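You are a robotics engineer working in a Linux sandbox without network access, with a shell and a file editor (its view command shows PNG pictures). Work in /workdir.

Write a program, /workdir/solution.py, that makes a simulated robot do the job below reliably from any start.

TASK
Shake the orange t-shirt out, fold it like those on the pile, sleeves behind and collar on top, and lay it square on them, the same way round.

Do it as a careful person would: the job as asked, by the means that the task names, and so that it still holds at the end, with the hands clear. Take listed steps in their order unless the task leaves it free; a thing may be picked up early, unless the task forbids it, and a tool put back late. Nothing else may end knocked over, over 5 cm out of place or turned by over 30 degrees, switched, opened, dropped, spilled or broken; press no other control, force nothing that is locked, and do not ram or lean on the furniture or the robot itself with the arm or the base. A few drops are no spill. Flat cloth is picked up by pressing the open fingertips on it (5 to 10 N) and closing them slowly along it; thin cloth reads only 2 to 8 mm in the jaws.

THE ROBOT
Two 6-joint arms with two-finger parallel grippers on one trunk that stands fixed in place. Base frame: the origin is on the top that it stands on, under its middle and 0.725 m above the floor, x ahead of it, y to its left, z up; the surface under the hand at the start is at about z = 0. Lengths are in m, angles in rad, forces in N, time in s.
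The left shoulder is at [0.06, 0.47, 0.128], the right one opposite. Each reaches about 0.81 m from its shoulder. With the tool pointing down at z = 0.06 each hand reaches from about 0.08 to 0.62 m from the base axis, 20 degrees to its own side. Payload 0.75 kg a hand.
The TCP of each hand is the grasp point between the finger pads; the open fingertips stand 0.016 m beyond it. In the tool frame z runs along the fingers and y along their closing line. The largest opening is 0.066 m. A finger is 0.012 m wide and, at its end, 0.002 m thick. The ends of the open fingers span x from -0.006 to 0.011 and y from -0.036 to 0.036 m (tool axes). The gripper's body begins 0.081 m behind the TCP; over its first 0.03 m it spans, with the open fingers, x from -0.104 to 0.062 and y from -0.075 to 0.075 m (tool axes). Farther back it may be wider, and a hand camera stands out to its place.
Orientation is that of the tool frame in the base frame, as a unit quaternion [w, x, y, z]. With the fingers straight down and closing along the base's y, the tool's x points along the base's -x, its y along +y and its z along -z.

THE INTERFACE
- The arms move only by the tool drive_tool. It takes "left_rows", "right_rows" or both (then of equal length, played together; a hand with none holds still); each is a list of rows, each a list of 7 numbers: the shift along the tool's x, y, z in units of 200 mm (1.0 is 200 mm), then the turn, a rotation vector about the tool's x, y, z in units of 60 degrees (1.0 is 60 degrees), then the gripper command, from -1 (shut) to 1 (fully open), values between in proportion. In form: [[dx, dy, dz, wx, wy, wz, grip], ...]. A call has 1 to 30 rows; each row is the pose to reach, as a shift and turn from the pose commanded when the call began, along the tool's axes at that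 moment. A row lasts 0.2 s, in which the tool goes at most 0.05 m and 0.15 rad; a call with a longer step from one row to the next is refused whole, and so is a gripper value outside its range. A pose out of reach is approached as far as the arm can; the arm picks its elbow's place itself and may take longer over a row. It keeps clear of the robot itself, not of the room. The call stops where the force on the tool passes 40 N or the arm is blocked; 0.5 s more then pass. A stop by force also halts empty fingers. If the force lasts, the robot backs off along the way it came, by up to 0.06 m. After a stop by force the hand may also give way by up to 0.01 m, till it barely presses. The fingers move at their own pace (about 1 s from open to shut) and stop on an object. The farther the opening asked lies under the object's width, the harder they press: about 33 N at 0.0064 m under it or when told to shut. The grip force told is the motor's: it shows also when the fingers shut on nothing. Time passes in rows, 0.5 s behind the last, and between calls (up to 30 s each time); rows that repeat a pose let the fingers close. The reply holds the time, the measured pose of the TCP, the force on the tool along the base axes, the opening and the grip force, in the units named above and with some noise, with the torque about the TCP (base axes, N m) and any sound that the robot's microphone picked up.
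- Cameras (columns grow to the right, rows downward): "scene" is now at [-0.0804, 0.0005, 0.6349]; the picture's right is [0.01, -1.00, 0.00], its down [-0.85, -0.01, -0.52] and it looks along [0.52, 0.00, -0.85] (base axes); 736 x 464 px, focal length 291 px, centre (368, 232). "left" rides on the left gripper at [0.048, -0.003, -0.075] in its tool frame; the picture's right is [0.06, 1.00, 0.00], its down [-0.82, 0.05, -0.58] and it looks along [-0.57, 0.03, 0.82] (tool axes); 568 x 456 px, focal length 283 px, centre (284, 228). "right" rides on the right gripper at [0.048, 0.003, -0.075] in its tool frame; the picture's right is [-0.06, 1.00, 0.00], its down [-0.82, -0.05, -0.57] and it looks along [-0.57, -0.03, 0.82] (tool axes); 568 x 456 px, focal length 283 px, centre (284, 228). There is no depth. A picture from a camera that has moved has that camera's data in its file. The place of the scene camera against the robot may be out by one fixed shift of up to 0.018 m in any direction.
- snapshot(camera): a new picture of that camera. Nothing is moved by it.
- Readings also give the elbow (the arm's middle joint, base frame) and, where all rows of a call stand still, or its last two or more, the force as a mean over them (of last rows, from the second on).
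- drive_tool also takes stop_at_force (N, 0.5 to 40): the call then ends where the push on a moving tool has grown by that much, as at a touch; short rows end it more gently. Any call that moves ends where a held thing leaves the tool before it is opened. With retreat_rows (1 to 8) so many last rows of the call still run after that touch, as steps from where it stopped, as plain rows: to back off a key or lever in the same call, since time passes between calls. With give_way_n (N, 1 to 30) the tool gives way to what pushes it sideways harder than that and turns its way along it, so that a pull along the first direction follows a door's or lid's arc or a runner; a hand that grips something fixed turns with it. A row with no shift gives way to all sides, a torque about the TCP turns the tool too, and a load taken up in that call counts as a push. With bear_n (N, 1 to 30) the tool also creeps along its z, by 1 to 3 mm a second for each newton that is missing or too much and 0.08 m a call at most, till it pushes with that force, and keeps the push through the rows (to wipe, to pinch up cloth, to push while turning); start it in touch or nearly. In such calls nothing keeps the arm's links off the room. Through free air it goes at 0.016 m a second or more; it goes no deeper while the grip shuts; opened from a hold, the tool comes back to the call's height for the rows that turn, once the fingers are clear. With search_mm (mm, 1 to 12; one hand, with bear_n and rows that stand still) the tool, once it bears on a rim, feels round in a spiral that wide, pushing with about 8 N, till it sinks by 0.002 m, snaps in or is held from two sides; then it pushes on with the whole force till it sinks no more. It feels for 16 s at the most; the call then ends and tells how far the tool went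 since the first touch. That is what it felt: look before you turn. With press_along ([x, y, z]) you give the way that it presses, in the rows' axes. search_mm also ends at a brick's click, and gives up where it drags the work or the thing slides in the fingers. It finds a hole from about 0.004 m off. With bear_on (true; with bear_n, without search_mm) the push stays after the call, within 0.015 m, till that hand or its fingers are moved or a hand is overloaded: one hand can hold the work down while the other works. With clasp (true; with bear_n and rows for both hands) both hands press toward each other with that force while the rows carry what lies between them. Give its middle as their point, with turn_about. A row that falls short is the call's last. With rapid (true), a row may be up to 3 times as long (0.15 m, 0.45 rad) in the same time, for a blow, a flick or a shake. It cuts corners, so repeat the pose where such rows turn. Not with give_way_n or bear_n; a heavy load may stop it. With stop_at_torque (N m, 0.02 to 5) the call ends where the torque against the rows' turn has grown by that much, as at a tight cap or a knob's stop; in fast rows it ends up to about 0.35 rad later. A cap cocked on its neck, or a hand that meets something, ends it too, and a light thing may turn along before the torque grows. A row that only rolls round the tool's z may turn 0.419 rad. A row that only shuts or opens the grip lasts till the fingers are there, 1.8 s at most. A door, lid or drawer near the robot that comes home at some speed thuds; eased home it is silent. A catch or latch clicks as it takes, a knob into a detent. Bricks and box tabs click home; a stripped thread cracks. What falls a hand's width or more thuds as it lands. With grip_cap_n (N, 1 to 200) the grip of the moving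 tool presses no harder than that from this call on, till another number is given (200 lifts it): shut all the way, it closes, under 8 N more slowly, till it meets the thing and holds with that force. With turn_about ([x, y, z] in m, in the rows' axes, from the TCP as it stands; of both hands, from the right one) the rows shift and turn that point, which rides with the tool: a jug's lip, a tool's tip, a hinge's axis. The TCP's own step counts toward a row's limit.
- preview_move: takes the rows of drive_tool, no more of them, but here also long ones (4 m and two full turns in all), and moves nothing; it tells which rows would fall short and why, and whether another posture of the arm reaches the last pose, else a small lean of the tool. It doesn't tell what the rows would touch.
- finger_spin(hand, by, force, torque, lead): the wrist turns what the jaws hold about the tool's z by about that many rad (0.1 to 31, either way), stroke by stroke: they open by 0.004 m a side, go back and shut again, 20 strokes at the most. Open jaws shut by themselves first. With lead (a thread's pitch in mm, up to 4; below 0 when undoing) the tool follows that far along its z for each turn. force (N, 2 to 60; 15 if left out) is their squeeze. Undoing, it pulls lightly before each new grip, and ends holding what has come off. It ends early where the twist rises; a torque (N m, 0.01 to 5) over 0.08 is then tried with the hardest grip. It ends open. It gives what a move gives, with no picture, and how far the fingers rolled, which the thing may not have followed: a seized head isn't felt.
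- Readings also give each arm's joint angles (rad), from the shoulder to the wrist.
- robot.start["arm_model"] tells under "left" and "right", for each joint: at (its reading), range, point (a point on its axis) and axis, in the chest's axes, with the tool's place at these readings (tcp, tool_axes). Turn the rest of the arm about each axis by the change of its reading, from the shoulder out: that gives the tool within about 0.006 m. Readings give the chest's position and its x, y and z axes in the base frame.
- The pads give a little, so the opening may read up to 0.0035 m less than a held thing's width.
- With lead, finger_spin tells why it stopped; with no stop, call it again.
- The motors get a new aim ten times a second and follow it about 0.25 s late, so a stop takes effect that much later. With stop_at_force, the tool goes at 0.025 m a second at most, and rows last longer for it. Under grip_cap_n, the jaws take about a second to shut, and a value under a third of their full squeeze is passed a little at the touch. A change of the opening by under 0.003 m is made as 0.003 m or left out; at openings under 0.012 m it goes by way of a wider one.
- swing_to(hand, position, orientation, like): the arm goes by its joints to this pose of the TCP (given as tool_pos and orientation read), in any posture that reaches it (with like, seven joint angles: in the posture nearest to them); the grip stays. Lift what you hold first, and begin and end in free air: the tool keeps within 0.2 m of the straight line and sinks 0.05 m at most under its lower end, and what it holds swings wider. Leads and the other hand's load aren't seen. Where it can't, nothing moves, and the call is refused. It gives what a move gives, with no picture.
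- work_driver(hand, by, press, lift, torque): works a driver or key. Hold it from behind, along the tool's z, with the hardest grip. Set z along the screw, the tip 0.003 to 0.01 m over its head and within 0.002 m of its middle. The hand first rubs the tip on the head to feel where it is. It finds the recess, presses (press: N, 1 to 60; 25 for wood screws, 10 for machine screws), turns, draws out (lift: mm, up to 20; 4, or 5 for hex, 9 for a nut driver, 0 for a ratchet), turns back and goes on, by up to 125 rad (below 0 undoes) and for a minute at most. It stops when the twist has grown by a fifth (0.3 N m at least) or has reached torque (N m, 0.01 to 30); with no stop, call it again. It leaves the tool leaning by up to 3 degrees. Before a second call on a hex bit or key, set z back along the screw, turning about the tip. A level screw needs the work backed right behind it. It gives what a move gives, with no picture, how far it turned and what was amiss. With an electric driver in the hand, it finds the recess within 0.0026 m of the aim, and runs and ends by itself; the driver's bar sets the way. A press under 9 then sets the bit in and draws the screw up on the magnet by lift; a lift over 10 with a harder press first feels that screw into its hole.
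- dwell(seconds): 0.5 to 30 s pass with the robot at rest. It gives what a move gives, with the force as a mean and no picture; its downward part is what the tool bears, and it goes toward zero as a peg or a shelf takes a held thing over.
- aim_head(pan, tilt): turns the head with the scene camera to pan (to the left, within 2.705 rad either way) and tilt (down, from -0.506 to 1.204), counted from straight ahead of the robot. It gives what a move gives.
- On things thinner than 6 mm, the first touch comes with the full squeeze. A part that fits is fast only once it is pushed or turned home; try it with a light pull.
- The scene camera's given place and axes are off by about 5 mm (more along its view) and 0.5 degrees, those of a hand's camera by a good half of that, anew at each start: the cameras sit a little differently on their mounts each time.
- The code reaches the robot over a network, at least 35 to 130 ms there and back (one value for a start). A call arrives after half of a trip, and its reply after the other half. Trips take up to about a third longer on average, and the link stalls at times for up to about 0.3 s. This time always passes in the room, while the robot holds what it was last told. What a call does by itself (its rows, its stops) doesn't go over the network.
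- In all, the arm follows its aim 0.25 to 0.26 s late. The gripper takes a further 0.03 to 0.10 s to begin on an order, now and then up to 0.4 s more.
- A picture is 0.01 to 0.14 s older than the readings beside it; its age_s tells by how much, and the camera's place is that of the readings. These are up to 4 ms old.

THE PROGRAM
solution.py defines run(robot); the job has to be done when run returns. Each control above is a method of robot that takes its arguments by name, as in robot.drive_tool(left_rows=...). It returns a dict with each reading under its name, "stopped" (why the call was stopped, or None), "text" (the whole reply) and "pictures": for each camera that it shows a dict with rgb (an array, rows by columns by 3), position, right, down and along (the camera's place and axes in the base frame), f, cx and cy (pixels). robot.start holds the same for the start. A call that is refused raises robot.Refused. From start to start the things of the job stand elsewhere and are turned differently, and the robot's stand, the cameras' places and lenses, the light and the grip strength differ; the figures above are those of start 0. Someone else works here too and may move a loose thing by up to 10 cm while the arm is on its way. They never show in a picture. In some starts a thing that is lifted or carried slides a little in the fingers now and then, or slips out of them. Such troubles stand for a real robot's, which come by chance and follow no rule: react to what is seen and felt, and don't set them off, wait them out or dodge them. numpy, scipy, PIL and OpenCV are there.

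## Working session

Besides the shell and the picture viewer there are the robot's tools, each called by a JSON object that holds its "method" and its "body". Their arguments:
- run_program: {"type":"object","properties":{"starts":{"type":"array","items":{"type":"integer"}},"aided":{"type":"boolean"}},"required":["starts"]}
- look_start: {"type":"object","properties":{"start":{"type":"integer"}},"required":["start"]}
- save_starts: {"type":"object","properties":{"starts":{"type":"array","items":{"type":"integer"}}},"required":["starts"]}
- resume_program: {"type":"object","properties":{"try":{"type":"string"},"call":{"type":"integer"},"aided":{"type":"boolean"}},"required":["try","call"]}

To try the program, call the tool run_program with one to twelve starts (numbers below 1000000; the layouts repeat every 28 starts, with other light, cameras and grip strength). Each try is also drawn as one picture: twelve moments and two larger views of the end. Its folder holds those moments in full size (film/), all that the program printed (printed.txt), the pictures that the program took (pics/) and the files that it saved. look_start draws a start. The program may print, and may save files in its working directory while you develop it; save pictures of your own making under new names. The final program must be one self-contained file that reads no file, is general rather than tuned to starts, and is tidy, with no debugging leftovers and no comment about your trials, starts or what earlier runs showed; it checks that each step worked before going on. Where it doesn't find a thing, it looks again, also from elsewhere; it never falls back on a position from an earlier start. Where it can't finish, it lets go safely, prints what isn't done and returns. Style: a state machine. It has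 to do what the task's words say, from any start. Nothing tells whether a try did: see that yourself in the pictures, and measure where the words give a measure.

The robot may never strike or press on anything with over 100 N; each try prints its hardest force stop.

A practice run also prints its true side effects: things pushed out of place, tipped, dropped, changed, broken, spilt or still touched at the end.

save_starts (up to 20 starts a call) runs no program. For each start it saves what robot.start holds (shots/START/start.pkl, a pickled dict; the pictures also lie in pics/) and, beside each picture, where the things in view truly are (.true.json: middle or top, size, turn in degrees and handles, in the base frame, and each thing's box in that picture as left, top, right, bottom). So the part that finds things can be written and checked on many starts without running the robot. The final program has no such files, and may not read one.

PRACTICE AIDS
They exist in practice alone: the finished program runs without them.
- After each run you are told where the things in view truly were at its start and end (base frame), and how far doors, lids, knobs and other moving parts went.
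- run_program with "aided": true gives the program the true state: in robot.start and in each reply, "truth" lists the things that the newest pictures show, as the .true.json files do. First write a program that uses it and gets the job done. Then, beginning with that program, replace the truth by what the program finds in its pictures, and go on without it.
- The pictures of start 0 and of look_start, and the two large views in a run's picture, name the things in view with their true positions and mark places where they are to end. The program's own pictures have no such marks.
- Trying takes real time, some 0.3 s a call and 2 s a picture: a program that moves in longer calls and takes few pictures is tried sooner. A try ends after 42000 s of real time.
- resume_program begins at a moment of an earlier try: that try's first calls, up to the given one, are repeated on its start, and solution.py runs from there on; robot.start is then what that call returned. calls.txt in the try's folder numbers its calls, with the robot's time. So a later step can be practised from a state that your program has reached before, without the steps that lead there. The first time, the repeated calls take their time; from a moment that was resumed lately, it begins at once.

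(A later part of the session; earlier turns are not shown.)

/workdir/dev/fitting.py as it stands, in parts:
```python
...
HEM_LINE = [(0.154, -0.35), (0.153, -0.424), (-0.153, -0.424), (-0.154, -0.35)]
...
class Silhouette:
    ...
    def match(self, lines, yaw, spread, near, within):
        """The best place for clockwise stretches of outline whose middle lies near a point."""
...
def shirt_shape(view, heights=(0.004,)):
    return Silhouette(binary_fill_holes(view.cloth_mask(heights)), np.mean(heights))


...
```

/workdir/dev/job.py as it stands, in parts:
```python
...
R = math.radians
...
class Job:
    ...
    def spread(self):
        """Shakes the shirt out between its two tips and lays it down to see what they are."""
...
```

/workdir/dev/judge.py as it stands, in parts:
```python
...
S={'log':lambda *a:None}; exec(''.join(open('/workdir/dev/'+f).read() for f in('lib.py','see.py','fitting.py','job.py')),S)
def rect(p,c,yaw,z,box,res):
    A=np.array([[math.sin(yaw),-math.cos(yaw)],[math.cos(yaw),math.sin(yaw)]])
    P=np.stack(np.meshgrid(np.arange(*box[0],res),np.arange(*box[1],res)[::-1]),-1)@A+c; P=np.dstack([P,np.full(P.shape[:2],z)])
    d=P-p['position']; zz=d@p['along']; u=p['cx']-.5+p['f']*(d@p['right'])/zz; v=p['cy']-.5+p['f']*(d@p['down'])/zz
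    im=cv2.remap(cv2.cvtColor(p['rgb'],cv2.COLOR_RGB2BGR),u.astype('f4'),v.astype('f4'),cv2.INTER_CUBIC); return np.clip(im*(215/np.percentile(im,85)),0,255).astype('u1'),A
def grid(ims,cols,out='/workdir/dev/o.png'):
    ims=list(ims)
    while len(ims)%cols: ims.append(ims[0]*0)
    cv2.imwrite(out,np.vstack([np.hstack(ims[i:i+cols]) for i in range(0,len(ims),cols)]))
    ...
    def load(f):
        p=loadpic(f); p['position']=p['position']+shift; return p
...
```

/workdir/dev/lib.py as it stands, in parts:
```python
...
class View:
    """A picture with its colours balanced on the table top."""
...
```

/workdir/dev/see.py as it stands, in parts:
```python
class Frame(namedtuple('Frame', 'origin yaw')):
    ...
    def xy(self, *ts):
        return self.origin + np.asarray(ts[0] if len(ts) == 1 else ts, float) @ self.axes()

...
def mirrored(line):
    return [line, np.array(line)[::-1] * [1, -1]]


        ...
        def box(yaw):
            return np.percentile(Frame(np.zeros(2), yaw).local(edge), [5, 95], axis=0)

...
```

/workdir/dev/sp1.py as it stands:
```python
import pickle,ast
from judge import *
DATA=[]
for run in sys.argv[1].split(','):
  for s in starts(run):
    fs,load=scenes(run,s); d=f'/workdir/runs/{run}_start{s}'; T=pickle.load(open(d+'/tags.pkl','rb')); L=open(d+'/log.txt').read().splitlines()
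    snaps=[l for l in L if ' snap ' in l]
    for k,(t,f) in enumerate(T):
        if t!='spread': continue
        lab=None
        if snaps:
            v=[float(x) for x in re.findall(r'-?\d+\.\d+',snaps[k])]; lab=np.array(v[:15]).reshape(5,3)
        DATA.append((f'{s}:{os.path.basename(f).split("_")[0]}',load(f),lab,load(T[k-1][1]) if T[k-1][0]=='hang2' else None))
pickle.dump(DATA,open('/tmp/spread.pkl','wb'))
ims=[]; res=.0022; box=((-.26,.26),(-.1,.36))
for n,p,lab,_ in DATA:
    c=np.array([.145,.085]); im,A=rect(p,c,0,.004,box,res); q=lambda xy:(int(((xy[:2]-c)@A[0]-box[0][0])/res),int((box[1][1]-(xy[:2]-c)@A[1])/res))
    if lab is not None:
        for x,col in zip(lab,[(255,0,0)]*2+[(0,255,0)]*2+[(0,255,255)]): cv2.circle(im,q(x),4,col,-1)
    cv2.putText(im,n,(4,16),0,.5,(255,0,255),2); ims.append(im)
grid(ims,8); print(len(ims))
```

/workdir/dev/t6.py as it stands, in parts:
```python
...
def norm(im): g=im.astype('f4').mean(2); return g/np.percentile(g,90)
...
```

View /workdir/dev/o.png

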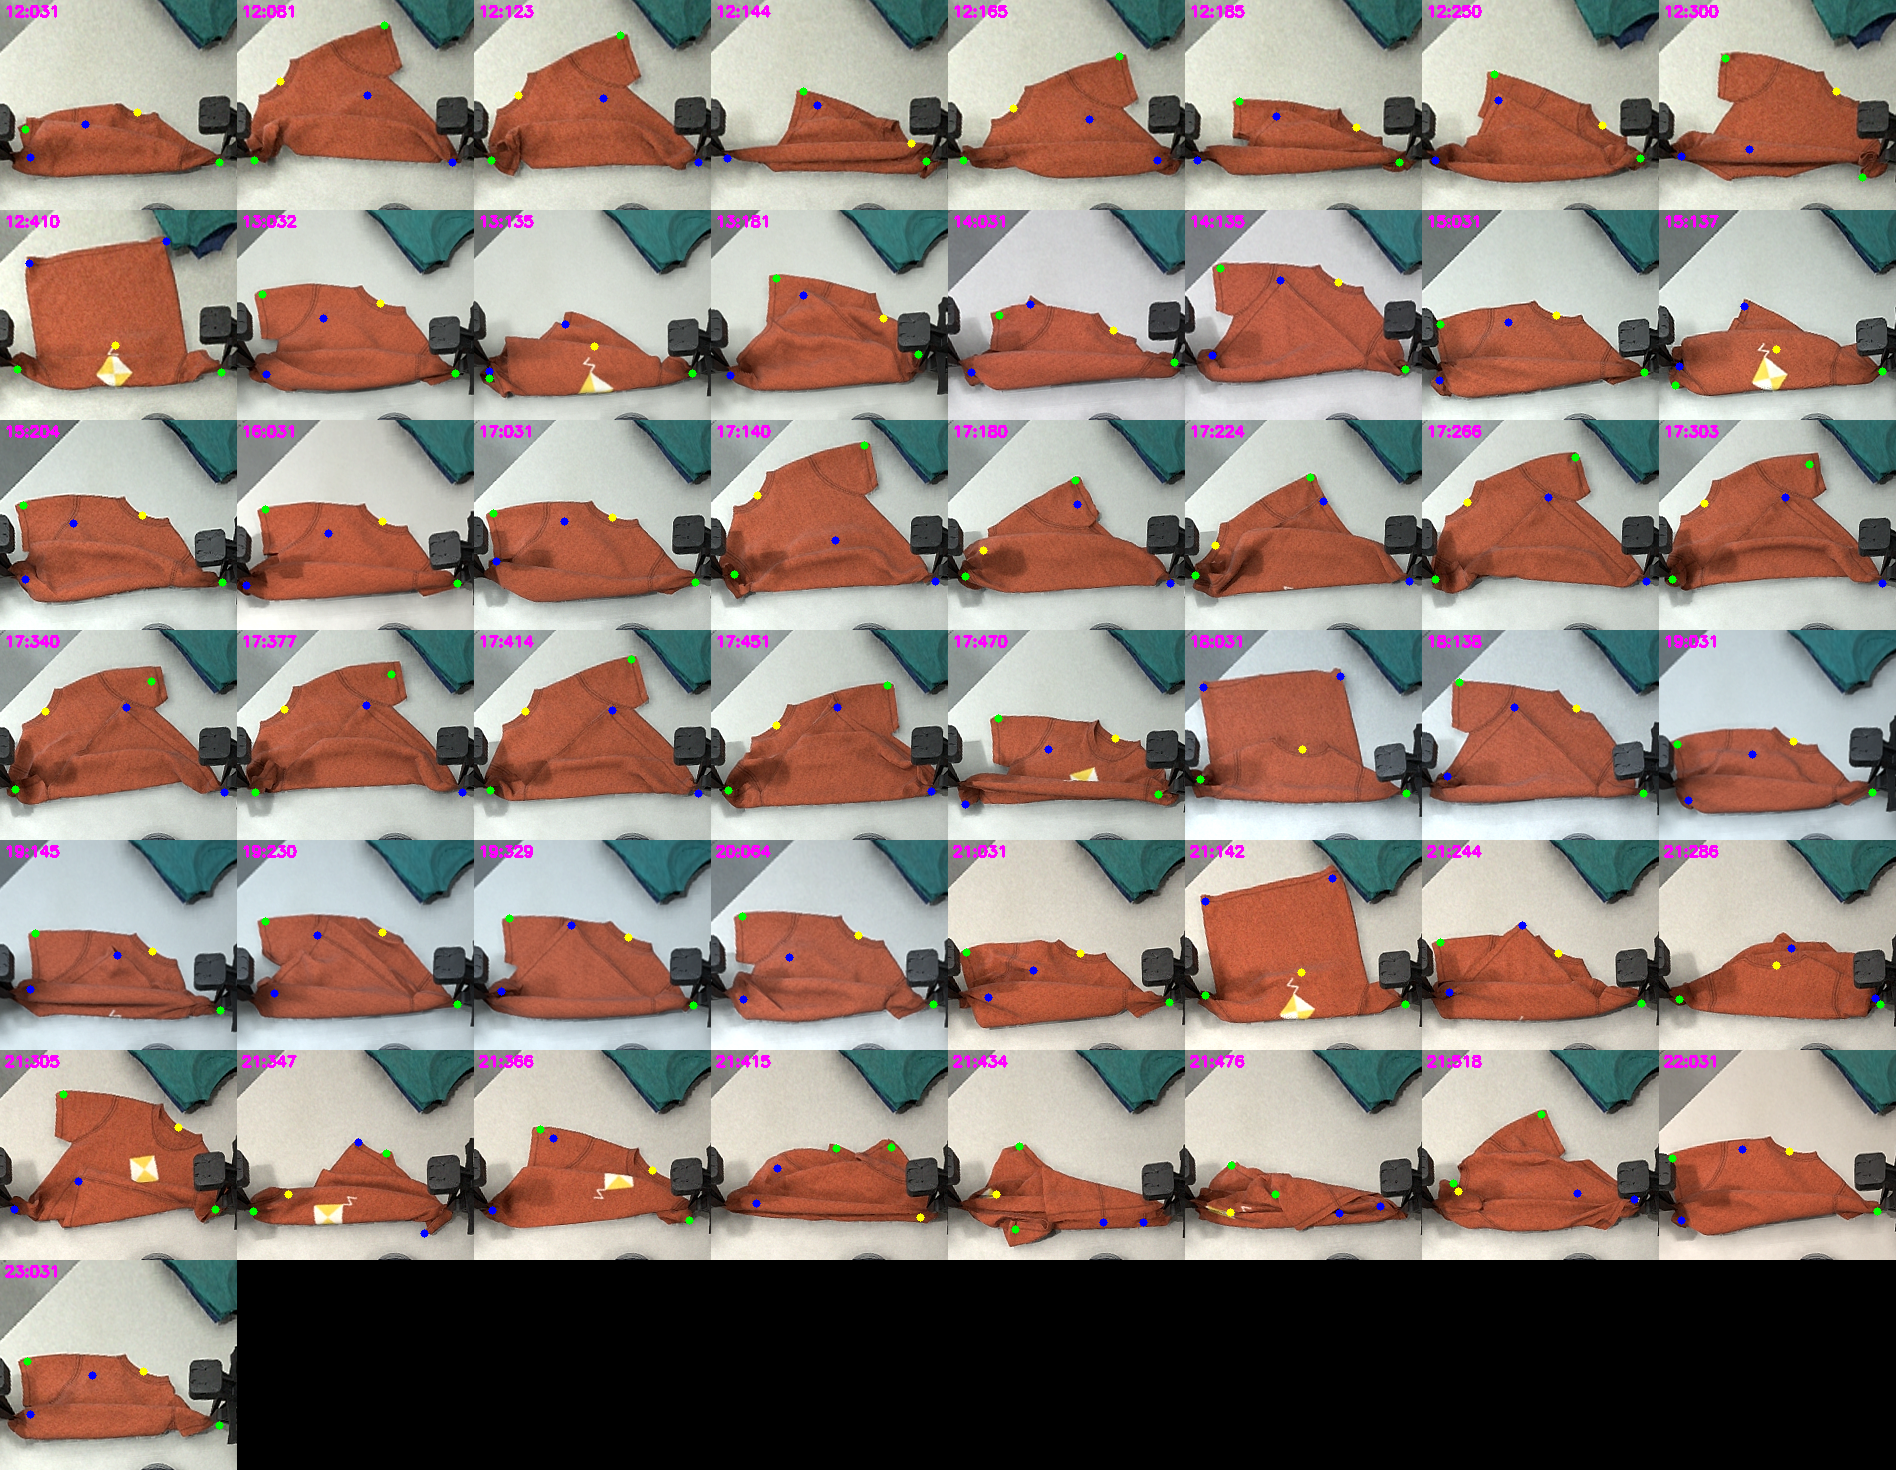

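```bash
cd /workdir/dev; grep -h '^PILE' ../runs/028_start*/log.txt ../runs/023_start*/log.txt | sort | uniq | tr '\n' ';'; python3 sp1.py 028,023; cat > sp2.py <<'EOF'
import pickle,time
from judge import *
globals().update({k:v for k,v in S.items() if not k.startswith('__')})
DATA=pickle.load(open('/tmp/spread.pkl','rb')); ims=[]; res=.0022; box=((-.26,.26),(-.1,.36))
SLEEVE=eval(os.environ.get('T','[(0.066,-0.014),(0.147,-0.057),(0.25,-0.128),(0.21,-0.18)]'))
for n,p,lab,_ in DATA:
    shape=shirt_shape(View(p)); t0=time.time()
    hem=shape.match([HEM_LINE], R(185), R(20), near=(0.36, 0.11), within=0.1)
    M=[shape.match([line],R(yaw),R(32),near=(0.32,y),within=0.13) for line,yaw,y in zip(mirrored(SLEEVE),(45,-45),(.08,.14))]
    truth='?' if lab is None else 'LR'[int(min(np.linalg.norm(lab[2:4,:2]-(.145,-.125),axis=1))<min(np.linalg.norm(lab[2:4,:2]-(.145,.295),axis=1)))]
    print(n,truth,'hem %.2f'%hem.quality,'L %.2f %3.0f  R %.2f %3.0f'%(M[0].quality,math.degrees(M[0].frame.yaw),M[1].quality,math.degrees(M[1].frame.yaw)),'%.2fs'%(time.time()-t0), '' if truth in '?'+'LR'[int(M[1].quality>M[0].quality)] else '<<<<')
    c=np.array([.145,.085]); im,A=rect(p,c,0,.004,box,res); q=lambda xy:(int(((xy[:2]-c)@A[0]-box[0][0])/res),int((box[1][1]-(xy[:2]-c)@A[1])/res))
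    k=int(M[1].quality>M[0].quality); cv2.polylines(im,[np.array([q(x) for x in M[k].frame.xy(np.array(mirrored(SLEEVE)[k]))])],False,[(255,0,0),(0,255,0)][k],2)
    cv2.putText(im,'%s %.2f %.2f %.2f'%(n,M[0].quality,M[1].quality,hem.quality),(4,16),0,.5,(255,0,255),2); ims.append(im)
grid(ims,9)
EOF
python3 sp2.py
```

```text
PILE [ 0.448 -0.097] 44.694;PILE [ 0.478 -0.132] 44.552;PILE [ 0.479 -0.128] 45.016;PILE [ 0.48  -0.066] 44.502;PILE [ 0.48 -0.13] 44.862;PILE [ 0.481 -0.06 ] 44.322;PILE [ 0.481 -0.06 ] 44.443;PILE [ 0.481 -0.126] 45.37;PILE [ 0.481 -0.129] 45.157;PILE [ 0.482 -0.06 ] 44.507;PILE [ 0.482 -0.06 ] 44.753;PILE [ 0.482 -0.129] 44.772;PILE [ 0.482 -0.133] 44.968;PILE [ 0.483 -0.13 ] 44.324;PILE [ 0.483 -0.13 ] 44.349;PILE [ 0.484 -0.062] 44.362;PILE [ 0.484 -0.128] 45.632;PILE [ 0.484 -0.129] 44.988;PILE [ 0.484 -0.132] 44.573;PILE [ 0.485 -0.057] 45.099;PILE [ 0.485 -0.057] 45.349;PILE [ 0.485 -0.127] 45.351;PILE [ 0.487 -0.131] 44.439;PILE [ 0.508 -0.094] 45.495;84
12:031 R hem 0.61 L 0.77  42  R 0.28   1 0.20s <<<<
12:081 L hem 0.64 L 0.98  53  R 0.30 -21 0.19s 
12:123 L hem 0.65 L 0.98  56  R 0.32 -20 0.20s 
12:144 R hem 0.65 L 0.79  11  R 0.00 -25 0.19s <<<<
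12:165 L hem 0.68 L 1.00  51  R 0.32 -18 0.19s 
12:185 R hem 0.67 L 0.77  24  R 0.55 -122 0.19s <<<<
12:250 R hem 0.63 L 0.81  11  R 0.00 -54 0.20s <<<<
12:300 R hem 0.57 L 0.79  18  R 0.00 -50 0.20s <<<<
12:410 L hem 0.89 L 0.94  40  R 0.26 -68 0.20s 
13:032 R hem 0.61 L 0.79  32  R 0.72 -24 0.21s <<<<
13:135 R hem 0.49 L 0.38  59  R 0.06 -123 0.21s <<<<
13:181 R hem 0.57 L 0.81  19  R 0.30  21 0.20s <<<<
14:031 R hem 0.44 L 0.62  25  R 0.32   8 0.19s <<<<
14:135 R hem 0.67 L 0.79  29  R 0.47 -119 0.19s <<<<
15:031 R hem 0.63 L 0.79  41  R 0.68 -23 0.18s <<<<
15:137 R hem 0.36 L 0.81   8  R 0.23 -76 0.18s <<<<
15:204 R hem 0.57 L 0.79  32  R 0.00 -36 0.18s <<<<
16:031 R hem 0.64 L 0.79  32  R 0.00 -35 0.19s <<<<
17:031 R hem 0.63 L 0.79  36  R 0.77 -27 0.19s <<<<
17:140 L hem 0.65 L 0.96  49  R 0.30 -28 0.19s 
17:180 L hem 0.72 L 1.00  62  R 0.00  -3 0.19s 
17:224 L hem 0.68 L 1.00  62  R 0.00  -2 0.19s 
17:266 L hem 0.60 L 0.89  50  R 0.32 -19 0.19s 
17:303 L hem 0.45 L 0.91  46  R 0.32 -23 0.18s 
17:340 L hem 0.47 L 0.91  42  R 0.17 -54 0.19s 
17:377 L hem 0.48 L 0.91  44  R 0.19 -54 0.19s 
17:414 L hem 0.67 L 0.96  53  R 0.30 -26 0.18s 
17:451 L hem 0.67 L 0.96  46  R 0.00 -17 0.18s 
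17:470 R hem 0.67 L 0.81  27  R 0.60 -116 0.20s <<<<
18:031 R hem 0.89 L 0.89  36  R 0.85 -31 0.20s <<<<
18:138 R hem 0.69 L 0.79  24  R 0.66 -160 0.18s <<<<
19:031 R hem 0.57 L 0.77  36  R 0.72 -28 0.18s <<<<
19:145 R hem 0.65 L 0.77  30  R 0.30  15 0.18s <<<<
19:230 R hem 0.67 L 0.77  31  R 0.47 -127 0.18s <<<<
19:329 R hem 0.68 L 0.81  27  R 0.00 -210 0.17s <<<<
20:064 R hem 0.64 L 0.79  28  R 0.66 -121 0.18s <<<<
21:031 R hem 0.55 L 0.77  35  R 0.28  27 0.18s <<<<
21:142 R hem 0.84 L 0.83  44  R 0.26 -23 0.18s <<<<
21:244 R hem 0.53 L 0.62  35  R 0.21  29 0.19s <<<<
21:286 L hem 0.41 L 0.79  61  R 0.00 -48 0.18s 
21:305 R hem 0.64 L 0.79  22  R 0.40 -126 0.18s <<<<
21:347 L hem 0.39 L 0.68  80  R 0.40 -10 0.19s 
21:366 R hem 0.63 L 0.81  16  R 0.74 -22 0.19s <<<<
21:415 R hem 0.51 L 0.49  36  R 0.13 -89 0.18s <<<<
21:434 L hem 0.60 L 0.79  17  R 0.02  17 0.19s 
21:476 L hem 0.68 L 0.77  21  R 0.00  -7 0.19s 
21:518 L hem 0.56 L 0.96  66  R 0.28 -17 0.18s 
22:031 R hem 0.64 L 0.79  40  R 0.68 -23 0.19s <<<<
23:031 R hem 0.64 L 0.77  32  R 0.19  65 0.19s <<<<
112:031 ? hem 0.57 L 0.68  39  R 0.00 -24 0.21s 
113:031 ? hem 0.60 L 0.79  38  R 0.00 -29 0.20s 
113:120 ? hem 0.73 L 0.77  14  R 0.02  41 0.20s 
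113:174 ? hem 0.72 L 0.77  37  R 0.19 -74 0.20s 
113:254 ? hem 0.65 L 0.81  18  R 0.40 -39 0.20s 
114:031 ? hem 0.63 L 0.79  32  R 0.55 -111 0.20s 
115:031 ? hem 0.64 L 0.77  24  R 0.40 -131 0.19s 
115:118 ? hem 0.64 L 0.68  11  R 0.32  23 0.20s 
115:182 ? hem 0.67 L 0.77  16  R 0.02 -50 0.19s 
116:031 ? hem 0.61 L 0.79  32  R 0.74 -37 0.18s 
117:031 ? hem 0.60 L 0.70  44  R 0.00 -20 0.18s 
118:032 ? hem 0.51 L 0.79  43  R 0.36   4 0.18s 
118:118 ? hem 0.83 L 0.77  14  R 0.02  28 0.18s 
118:159 ? hem 0.51 L 0.57  12  R 0.40  88 0.18s 
118:216 ? hem 0.31 L 0.79  29  R 0.00 -39 0.19s 
118:241 ? hem 0.33 L 0.57  78  R 0.30  18 0.20s 
118:290 ? hem 0.64 L 0.81  22  R 0.38 -126 0.22s 
118:339 ? hem 0.21 L 0.66  42  R 0.00 -209 0.22s 
118:364 ? hem 0.69 L 0.77  15  R 0.00 -51 0.23s 
119:031 ? hem 0.40 L 0.55  48  R 0.81 -30 0.23s 
119:136 ? hem 0.53 L 0.72  20  R 0.79 -158 0.22s 
120:031 ? hem 0.60 L 0.70  32  R 0.09 -66 0.22s 
120:118 ? hem 0.36 L 0.74   5  R 0.28  10 0.22s 
120:177 ? hem 0.64 L 0.81  36  R 0.70 -24 0.22s 
120:276 ? hem 0.51 L 0.62  34  R 0.02 -25 0.23s 
121:031 ? hem 1.00 L 0.91  41  R 0.00 -26 0.21s 
121:078 ? hem 0.43 L 0.70  53  R 0.87 -23 0.23s 
121:106 ? hem 0.65 L 0.79   6  R 0.00 -60 0.23s 
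122:031 ? hem 0.60 L 0.79  39  R 0.00 -28 0.23s 
122:128 ? hem 0.52 L 0.51  39  R 0.30  23 0.22s 
122:170 ? hem 0.60 L 0.79  19  R 0.79 -159 0.23s 
122:257 ? hem 0.68 L 0.77  20  R 0.40 -170 0.22s 
123:031 ? hem 0.91 L 0.85  39  R 0.02 -26 0.22s 
123:076 ? hem 0.67 L 0.77  33  R 0.79 -28 0.22s 
123:172 ? hem 0.53 L 0.79  27  R 0.28 -129 0.21s 
```

View /workdir/dev/o.png

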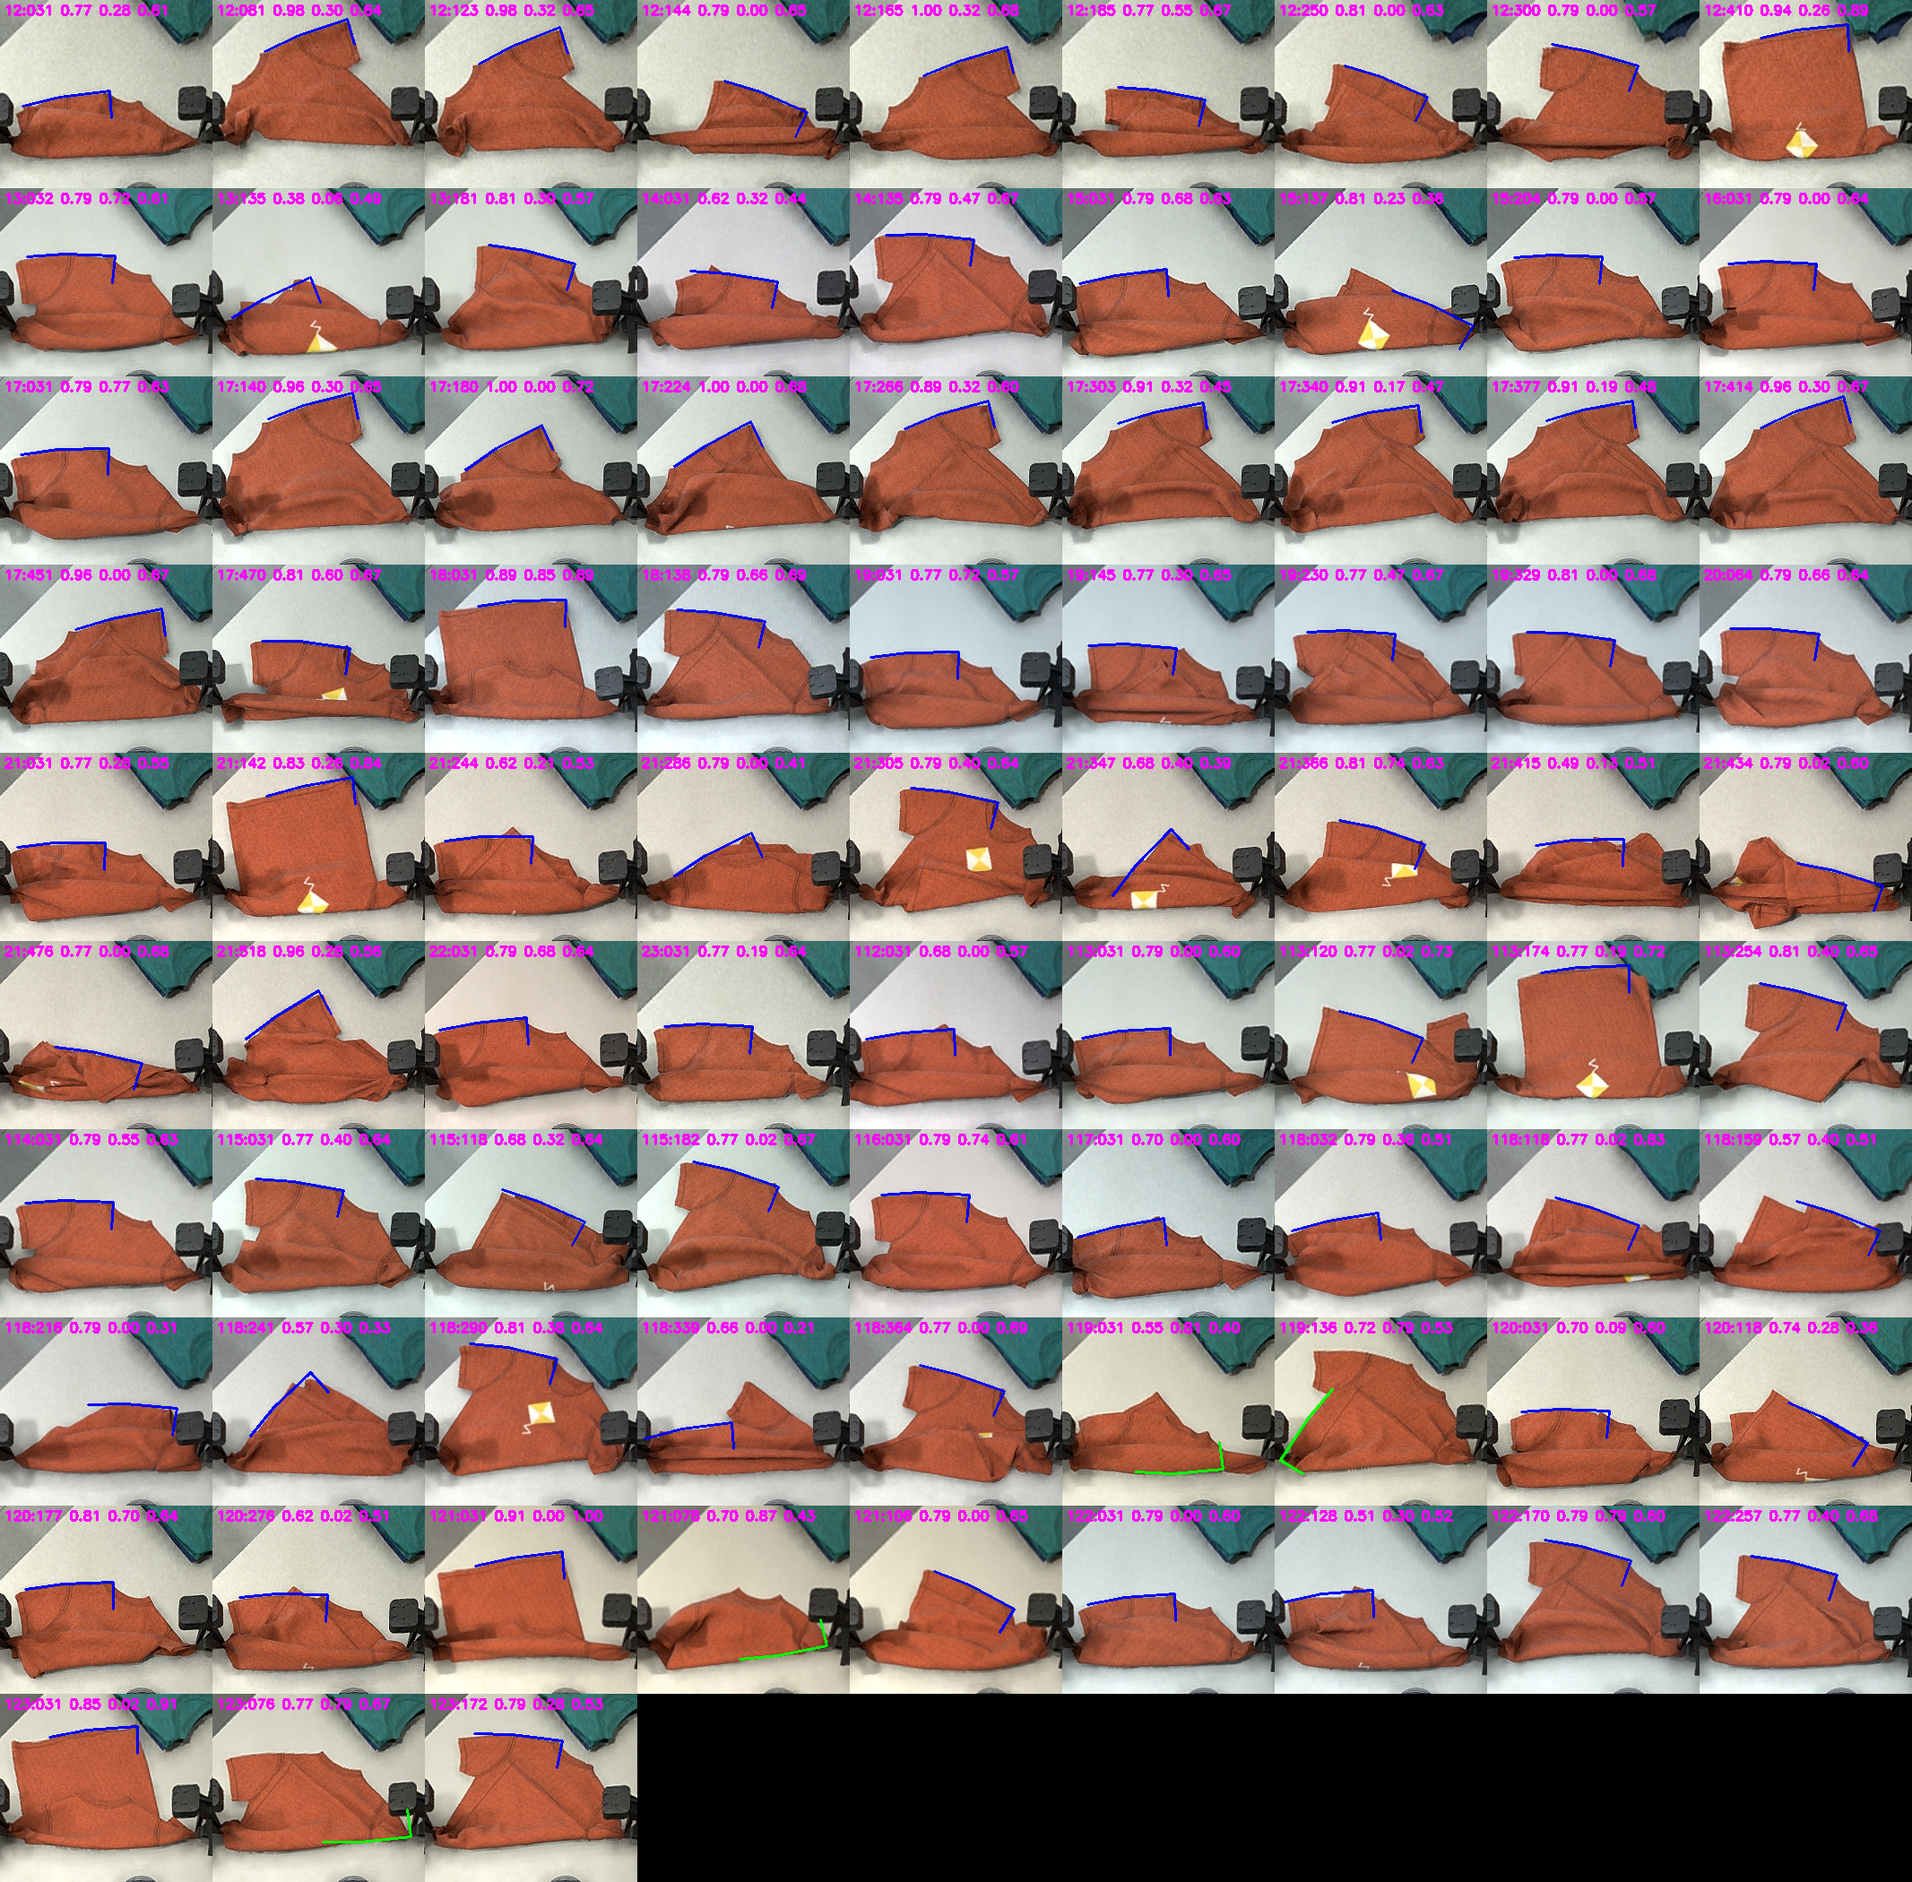

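```bash
cd /workdir/dev; python3 - <<'EOF'
s=open('sp2.py').read()
s=s.replace("DATA=pickle","mirrored=lambda l:[l,np.array(l)[::-1]*[-1,1]]\nDATA=pickle")
s=s.replace("print(n,truth,'hem %.2f'%hem.quality,","out,across=(shape.points-(.145,.085)).T; print(n,truth,'hem %.2f'%hem.quality,'w',*['%.3f'%(np.sum(abs(out-o)<.01)*4e-6/.02) for o in(.16,.2,.23)],'area %.4f'%(len(out)*4e-6),")
open('sp2.py','w').write(s)
EOF
python3 sp2.py
```

```text
12:031 R hem 0.61 w 0.000 0.000 0.000 area 0.0519 L 0.77  42  R 0.87 -21 0.22s 
12:081 L hem 0.64 w 0.300 0.234 0.233 area 0.0868 L 0.98  53  R 0.79 -10 0.22s 
12:123 L hem 0.65 w 0.245 0.236 0.169 area 0.0846 L 0.98  56  R 0.77  -8 0.24s 
12:144 R hem 0.65 w 0.030 0.000 0.000 area 0.0464 L 0.79  11  R 1.00 -52 0.22s 
12:165 L hem 0.68 w 0.246 0.153 0.054 area 0.0751 L 1.00  51  R 0.79 -12 0.22s 
12:185 R hem 0.67 w 0.000 0.000 0.000 area 0.0488 L 0.77  24  R 0.98 -39 0.23s 
12:250 R hem 0.63 w 0.148 0.028 0.000 area 0.0659 L 0.81  11  R 1.00 -52 0.23s 
12:300 R hem 0.57 w 0.261 0.223 0.132 area 0.0805 L 0.79  18  R 0.89 -45 0.22s 
12:410 L hem 0.89 w 0.331 0.329 0.322 area 0.1018 L 0.94  40  R 0.83 -20 0.24s 
13:032 R hem 0.61 w 0.277 0.055 0.000 area 0.0778 L 0.79  32  R 0.96 -29 0.19s 
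13:135 R hem 0.49 w 0.000 0.000 0.000 area 0.0497 L 0.38  59  R 0.83 -63 0.19s 
13:181 R hem 0.57 w 0.240 0.147 0.000 area 0.0731 L 0.81  19  R 0.98 -43 0.18s 
14:031 R hem 0.44 w 0.035 0.000 0.000 area 0.0578 L 0.62  25  R 0.70 -36 0.19s 
14:135 R hem 0.67 w 0.338 0.291 0.237 area 0.0872 L 0.79  29  R 0.98 -34 0.18s 
15:031 R hem 0.63 w 0.023 0.000 0.000 area 0.0677 L 0.79  41  R 0.94 -22 0.20s 
15:137 R hem 0.36 w 0.018 0.000 0.000 area 0.0542 L 0.81   8  R 0.87 -60 0.21s 
15:204 R hem 0.57 w 0.267 0.042 0.000 area 0.0754 L 0.79  32  R 0.96 -29 0.22s 
16:031 R hem 0.64 w 0.243 0.000 0.000 area 0.0719 L 0.79  32  R 0.98 -30 0.20s 
17:031 R hem 0.63 w 0.241 0.000 0.000 area 0.0741 L 0.79  36  R 0.98 -26 0.22s 
17:140 L hem 0.65 w 0.321 0.244 0.246 area 0.1005 L 0.96  49  R 0.79 -13 0.23s 
17:180 L hem 0.72 w 0.185 0.098 0.024 area 0.0677 L 1.00  62  R 0.81  -1 0.24s 
17:224 L hem 0.68 w 0.202 0.117 0.044 area 0.0713 L 1.00  62  R 0.79 -91 0.22s 
17:266 L hem 0.60 w 0.292 0.255 0.228 area 0.0895 L 0.89  50  R 0.79 -12 0.23s 
17:303 L hem 0.45 w 0.298 0.246 0.232 area 0.0885 L 0.91  46  R 0.74 -13 0.23s 
17:340 L hem 0.47 w 0.310 0.247 0.239 area 0.0906 L 0.91  42  R 0.79 -17 0.22s 
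17:377 L hem 0.48 w 0.319 0.245 0.247 area 0.0880 L 0.91  44  R 0.77 -14 0.23s 
17:414 L hem 0.67 w 0.302 0.249 0.236 area 0.0938 L 0.96  53  R 0.77 -12 0.22s 
17:451 L hem 0.67 w 0.265 0.217 0.113 area 0.0851 L 0.96  46  R 0.79 -17 0.25s 
17:470 R hem 0.67 w 0.202 0.000 0.000 area 0.0646 L 0.81  27  R 1.00 -36 0.23s 
18:031 R hem 0.89 w 0.324 0.323 0.320 area 0.0971 L 0.89  36  R 1.00 -25 0.22s 
18:138 R hem 0.69 w 0.323 0.260 0.194 area 0.0843 L 0.79  24  R 1.00 -39 0.22s 
19:031 R hem 0.57 w 0.000 0.000 0.000 area 0.0607 L 0.77  36  R 0.89 -26 0.20s 
19:145 R hem 0.65 w 0.121 0.000 0.000 area 0.0625 L 0.77  30  R 1.00 -34 0.22s 
19:230 R hem 0.67 w 0.285 0.050 0.000 area 0.0755 L 0.77  31  R 0.98 -30 0.23s 
19:329 R hem 0.68 w 0.262 0.023 0.000 area 0.0747 L 0.81  27  R 0.98 -36 0.22s 
20:064 R hem 0.64 w 0.260 0.116 0.000 area 0.0773 L 0.79  28  R 0.96 -34 0.22s 
21:031 R hem 0.55 w 0.000 0.000 0.000 area 0.0614 L 0.77  35  R 0.91 -28 0.22s 
21:142 R hem 0.84 w 0.334 0.331 0.327 area 0.1022 L 0.83  44  R 0.89 -19 0.20s 
21:244 R hem 0.53 w 0.057 0.000 0.000 area 0.0643 L 0.62  35  R 0.83 -27 0.20s 
21:286 L hem 0.41 w 0.007 0.000 0.000 area 0.0557 L 0.79  61  R 0.62 -47 0.21s 
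21:305 R hem 0.64 w 0.299 0.265 0.238 area 0.0874 L 0.79  22  R 0.96 -40 0.22s 
21:347 L hem 0.39 w 0.016 0.000 0.000 area 0.0442 L 0.68  80  R 0.81 -68 0.22s <<<<
21:366 R hem 0.63 w 0.169 0.006 0.000 area 0.0638 L 0.81  16  R 0.96 -46 0.21s 
21:415 R hem 0.51 w 0.033 0.000 0.000 area 0.0577 L 0.49  36  R 0.60 -32 0.23s 
21:434 L hem 0.60 w 0.006 0.000 0.000 area 0.0516 L 0.79  17  R 0.77 -48 0.22s 
21:476 L hem 0.68 w 0.000 0.000 0.000 area 0.0434 L 0.77  21  R 0.68 -43 0.20s 
21:518 L hem 0.56 w 0.168 0.092 0.013 area 0.0716 L 0.96  66  R 0.38 -74 0.23s 
22:031 R hem 0.64 w 0.110 0.000 0.000 area 0.0660 L 0.79  40  R 0.98 -23 0.22s 
23:031 R hem 0.64 w 0.029 0.000 0.000 area 0.0616 L 0.77  32  R 0.98 -31 0.21s 
112:031 ? hem 0.57 w 0.006 0.000 0.000 area 0.0601 L 0.68  39  R 0.91 -24 0.21s 
113:031 ? hem 0.60 w 0.000 0.000 0.000 area 0.0570 L 0.79  38  R 1.00 -25 0.22s 
113:120 ? hem 0.73 w 0.241 0.011 0.000 area 0.0758 L 0.77  14  R 1.00 -49 0.22s 
113:174 ? hem 0.72 w 0.326 0.323 0.322 area 0.1049 L 0.77  37  R 0.96 -25 0.23s 
113:254 ? hem 0.65 w 0.284 0.242 0.148 area 0.0777 L 0.81  18  R 0.98 -45 0.22s 
114:031 ? hem 0.63 w 0.250 0.000 0.000 area 0.0744 L 0.79  32  R 0.96 -31 0.21s 
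115:031 ? hem 0.64 w 0.301 0.240 0.111 area 0.0883 L 0.77  24  R 0.98 -38 0.20s 
115:118 ? hem 0.64 w 0.172 0.035 0.000 area 0.0724 L 0.68  11  R 0.81 -55 0.22s 
115:182 ? hem 0.67 w 0.290 0.256 0.215 area 0.0898 L 0.77  16  R 0.96 -47 0.20s 
116:031 ? hem 0.61 w 0.268 0.125 0.000 area 0.0787 L 0.79  32  R 0.98 -30 0.20s 
117:031 ? hem 0.60 w 0.000 0.000 0.000 area 0.0593 L 0.70  44  R 0.83 -20 0.20s 
118:032 ? hem 0.51 w 0.000 0.000 0.000 area 0.0602 L 0.79  43  R 0.94 -19 0.20s 
118:118 ? hem 0.83 w 0.148 0.000 0.000 area 0.0616 L 0.77  14  R 0.91 -49 0.20s 
118:159 ? hem 0.51 w 0.166 0.006 0.000 area 0.0715 L 0.57  12  R 0.66 -44 0.20s 
118:216 ? hem 0.31 w 0.000 0.000 0.000 area 0.0531 L 0.79  29  R 0.66  -9 0.20s 
118:241 ? hem 0.33 w 0.175 0.052 0.000 area 0.0673 L 0.57  78  R 0.83 -62 0.19s 
118:290 ? hem 0.64 w 0.328 0.321 0.261 area 0.0996 L 0.81  22  R 0.98 -41 0.19s 
118:339 ? hem 0.21 w 0.092 0.017 0.000 area 0.0579 L 0.66  42  R 0.98 -70 0.23s 
118:364 ? hem 0.69 w 0.251 0.179 0.083 area 0.0782 L 0.77  15  R 0.98 -48 0.22s 
119:031 ? hem 0.40 w 0.043 0.000 0.000 area 0.0546 L 0.55  48  R 0.66 -81 0.25s 
119:136 ? hem 0.53 w 0.297 0.278 0.246 area 0.0934 L 0.72  20  R 0.96 -38 0.23s 
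120:031 ? hem 0.60 w 0.000 0.000 0.000 area 0.0614 L 0.70  32  R 0.83 -28 0.22s 
120:118 ? hem 0.36 w 0.053 0.000 0.000 area 0.0613 L 0.74   5  R 0.79 -61 0.23s 
120:177 ? hem 0.64 w 0.181 0.000 0.000 area 0.0705 L 0.81  36  R 0.98 -26 0.23s 
120:276 ? hem 0.51 w 0.013 0.000 0.000 area 0.0642 L 0.62  34  R 0.83 -27 0.20s 
121:031 ? hem 1.00 w 0.322 0.279 0.124 area 0.0822 L 0.91  41  R 0.98 -21 0.22s 
121:078 ? hem 0.43 w 0.006 0.000 0.000 area 0.0562 L 0.70  53  R 0.68 -12 0.22s 
121:106 ? hem 0.65 w 0.133 0.023 0.000 area 0.0669 L 0.79   6  R 1.00 -57 0.23s 
122:031 ? hem 0.60 w 0.000 0.000 0.000 area 0.0583 L 0.79  39  R 0.96 -24 0.23s 
122:128 ? hem 0.52 w 0.018 0.000 0.000 area 0.0604 L 0.51  39  R 0.77 -27 0.21s 
122:170 ? hem 0.60 w 0.286 0.258 0.225 area 0.0853 L 0.79  19  R 0.98 -42 0.22s 
122:257 ? hem 0.68 w 0.264 0.208 0.073 area 0.0815 L 0.77  20  R 1.00 -43 0.23s 
123:031 ? hem 0.91 w 0.329 0.326 0.318 area 0.0964 L 0.85  39  R 0.87 -21 0.22s 
123:076 ? hem 0.67 w 0.328 0.248 0.000 area 0.0824 L 0.77  33  R 0.98 -30 0.23s 
123:172 ? hem 0.53 w 0.308 0.291 0.253 area 0.0906 L 0.79  27  R 1.00 -33 0.23s 
```

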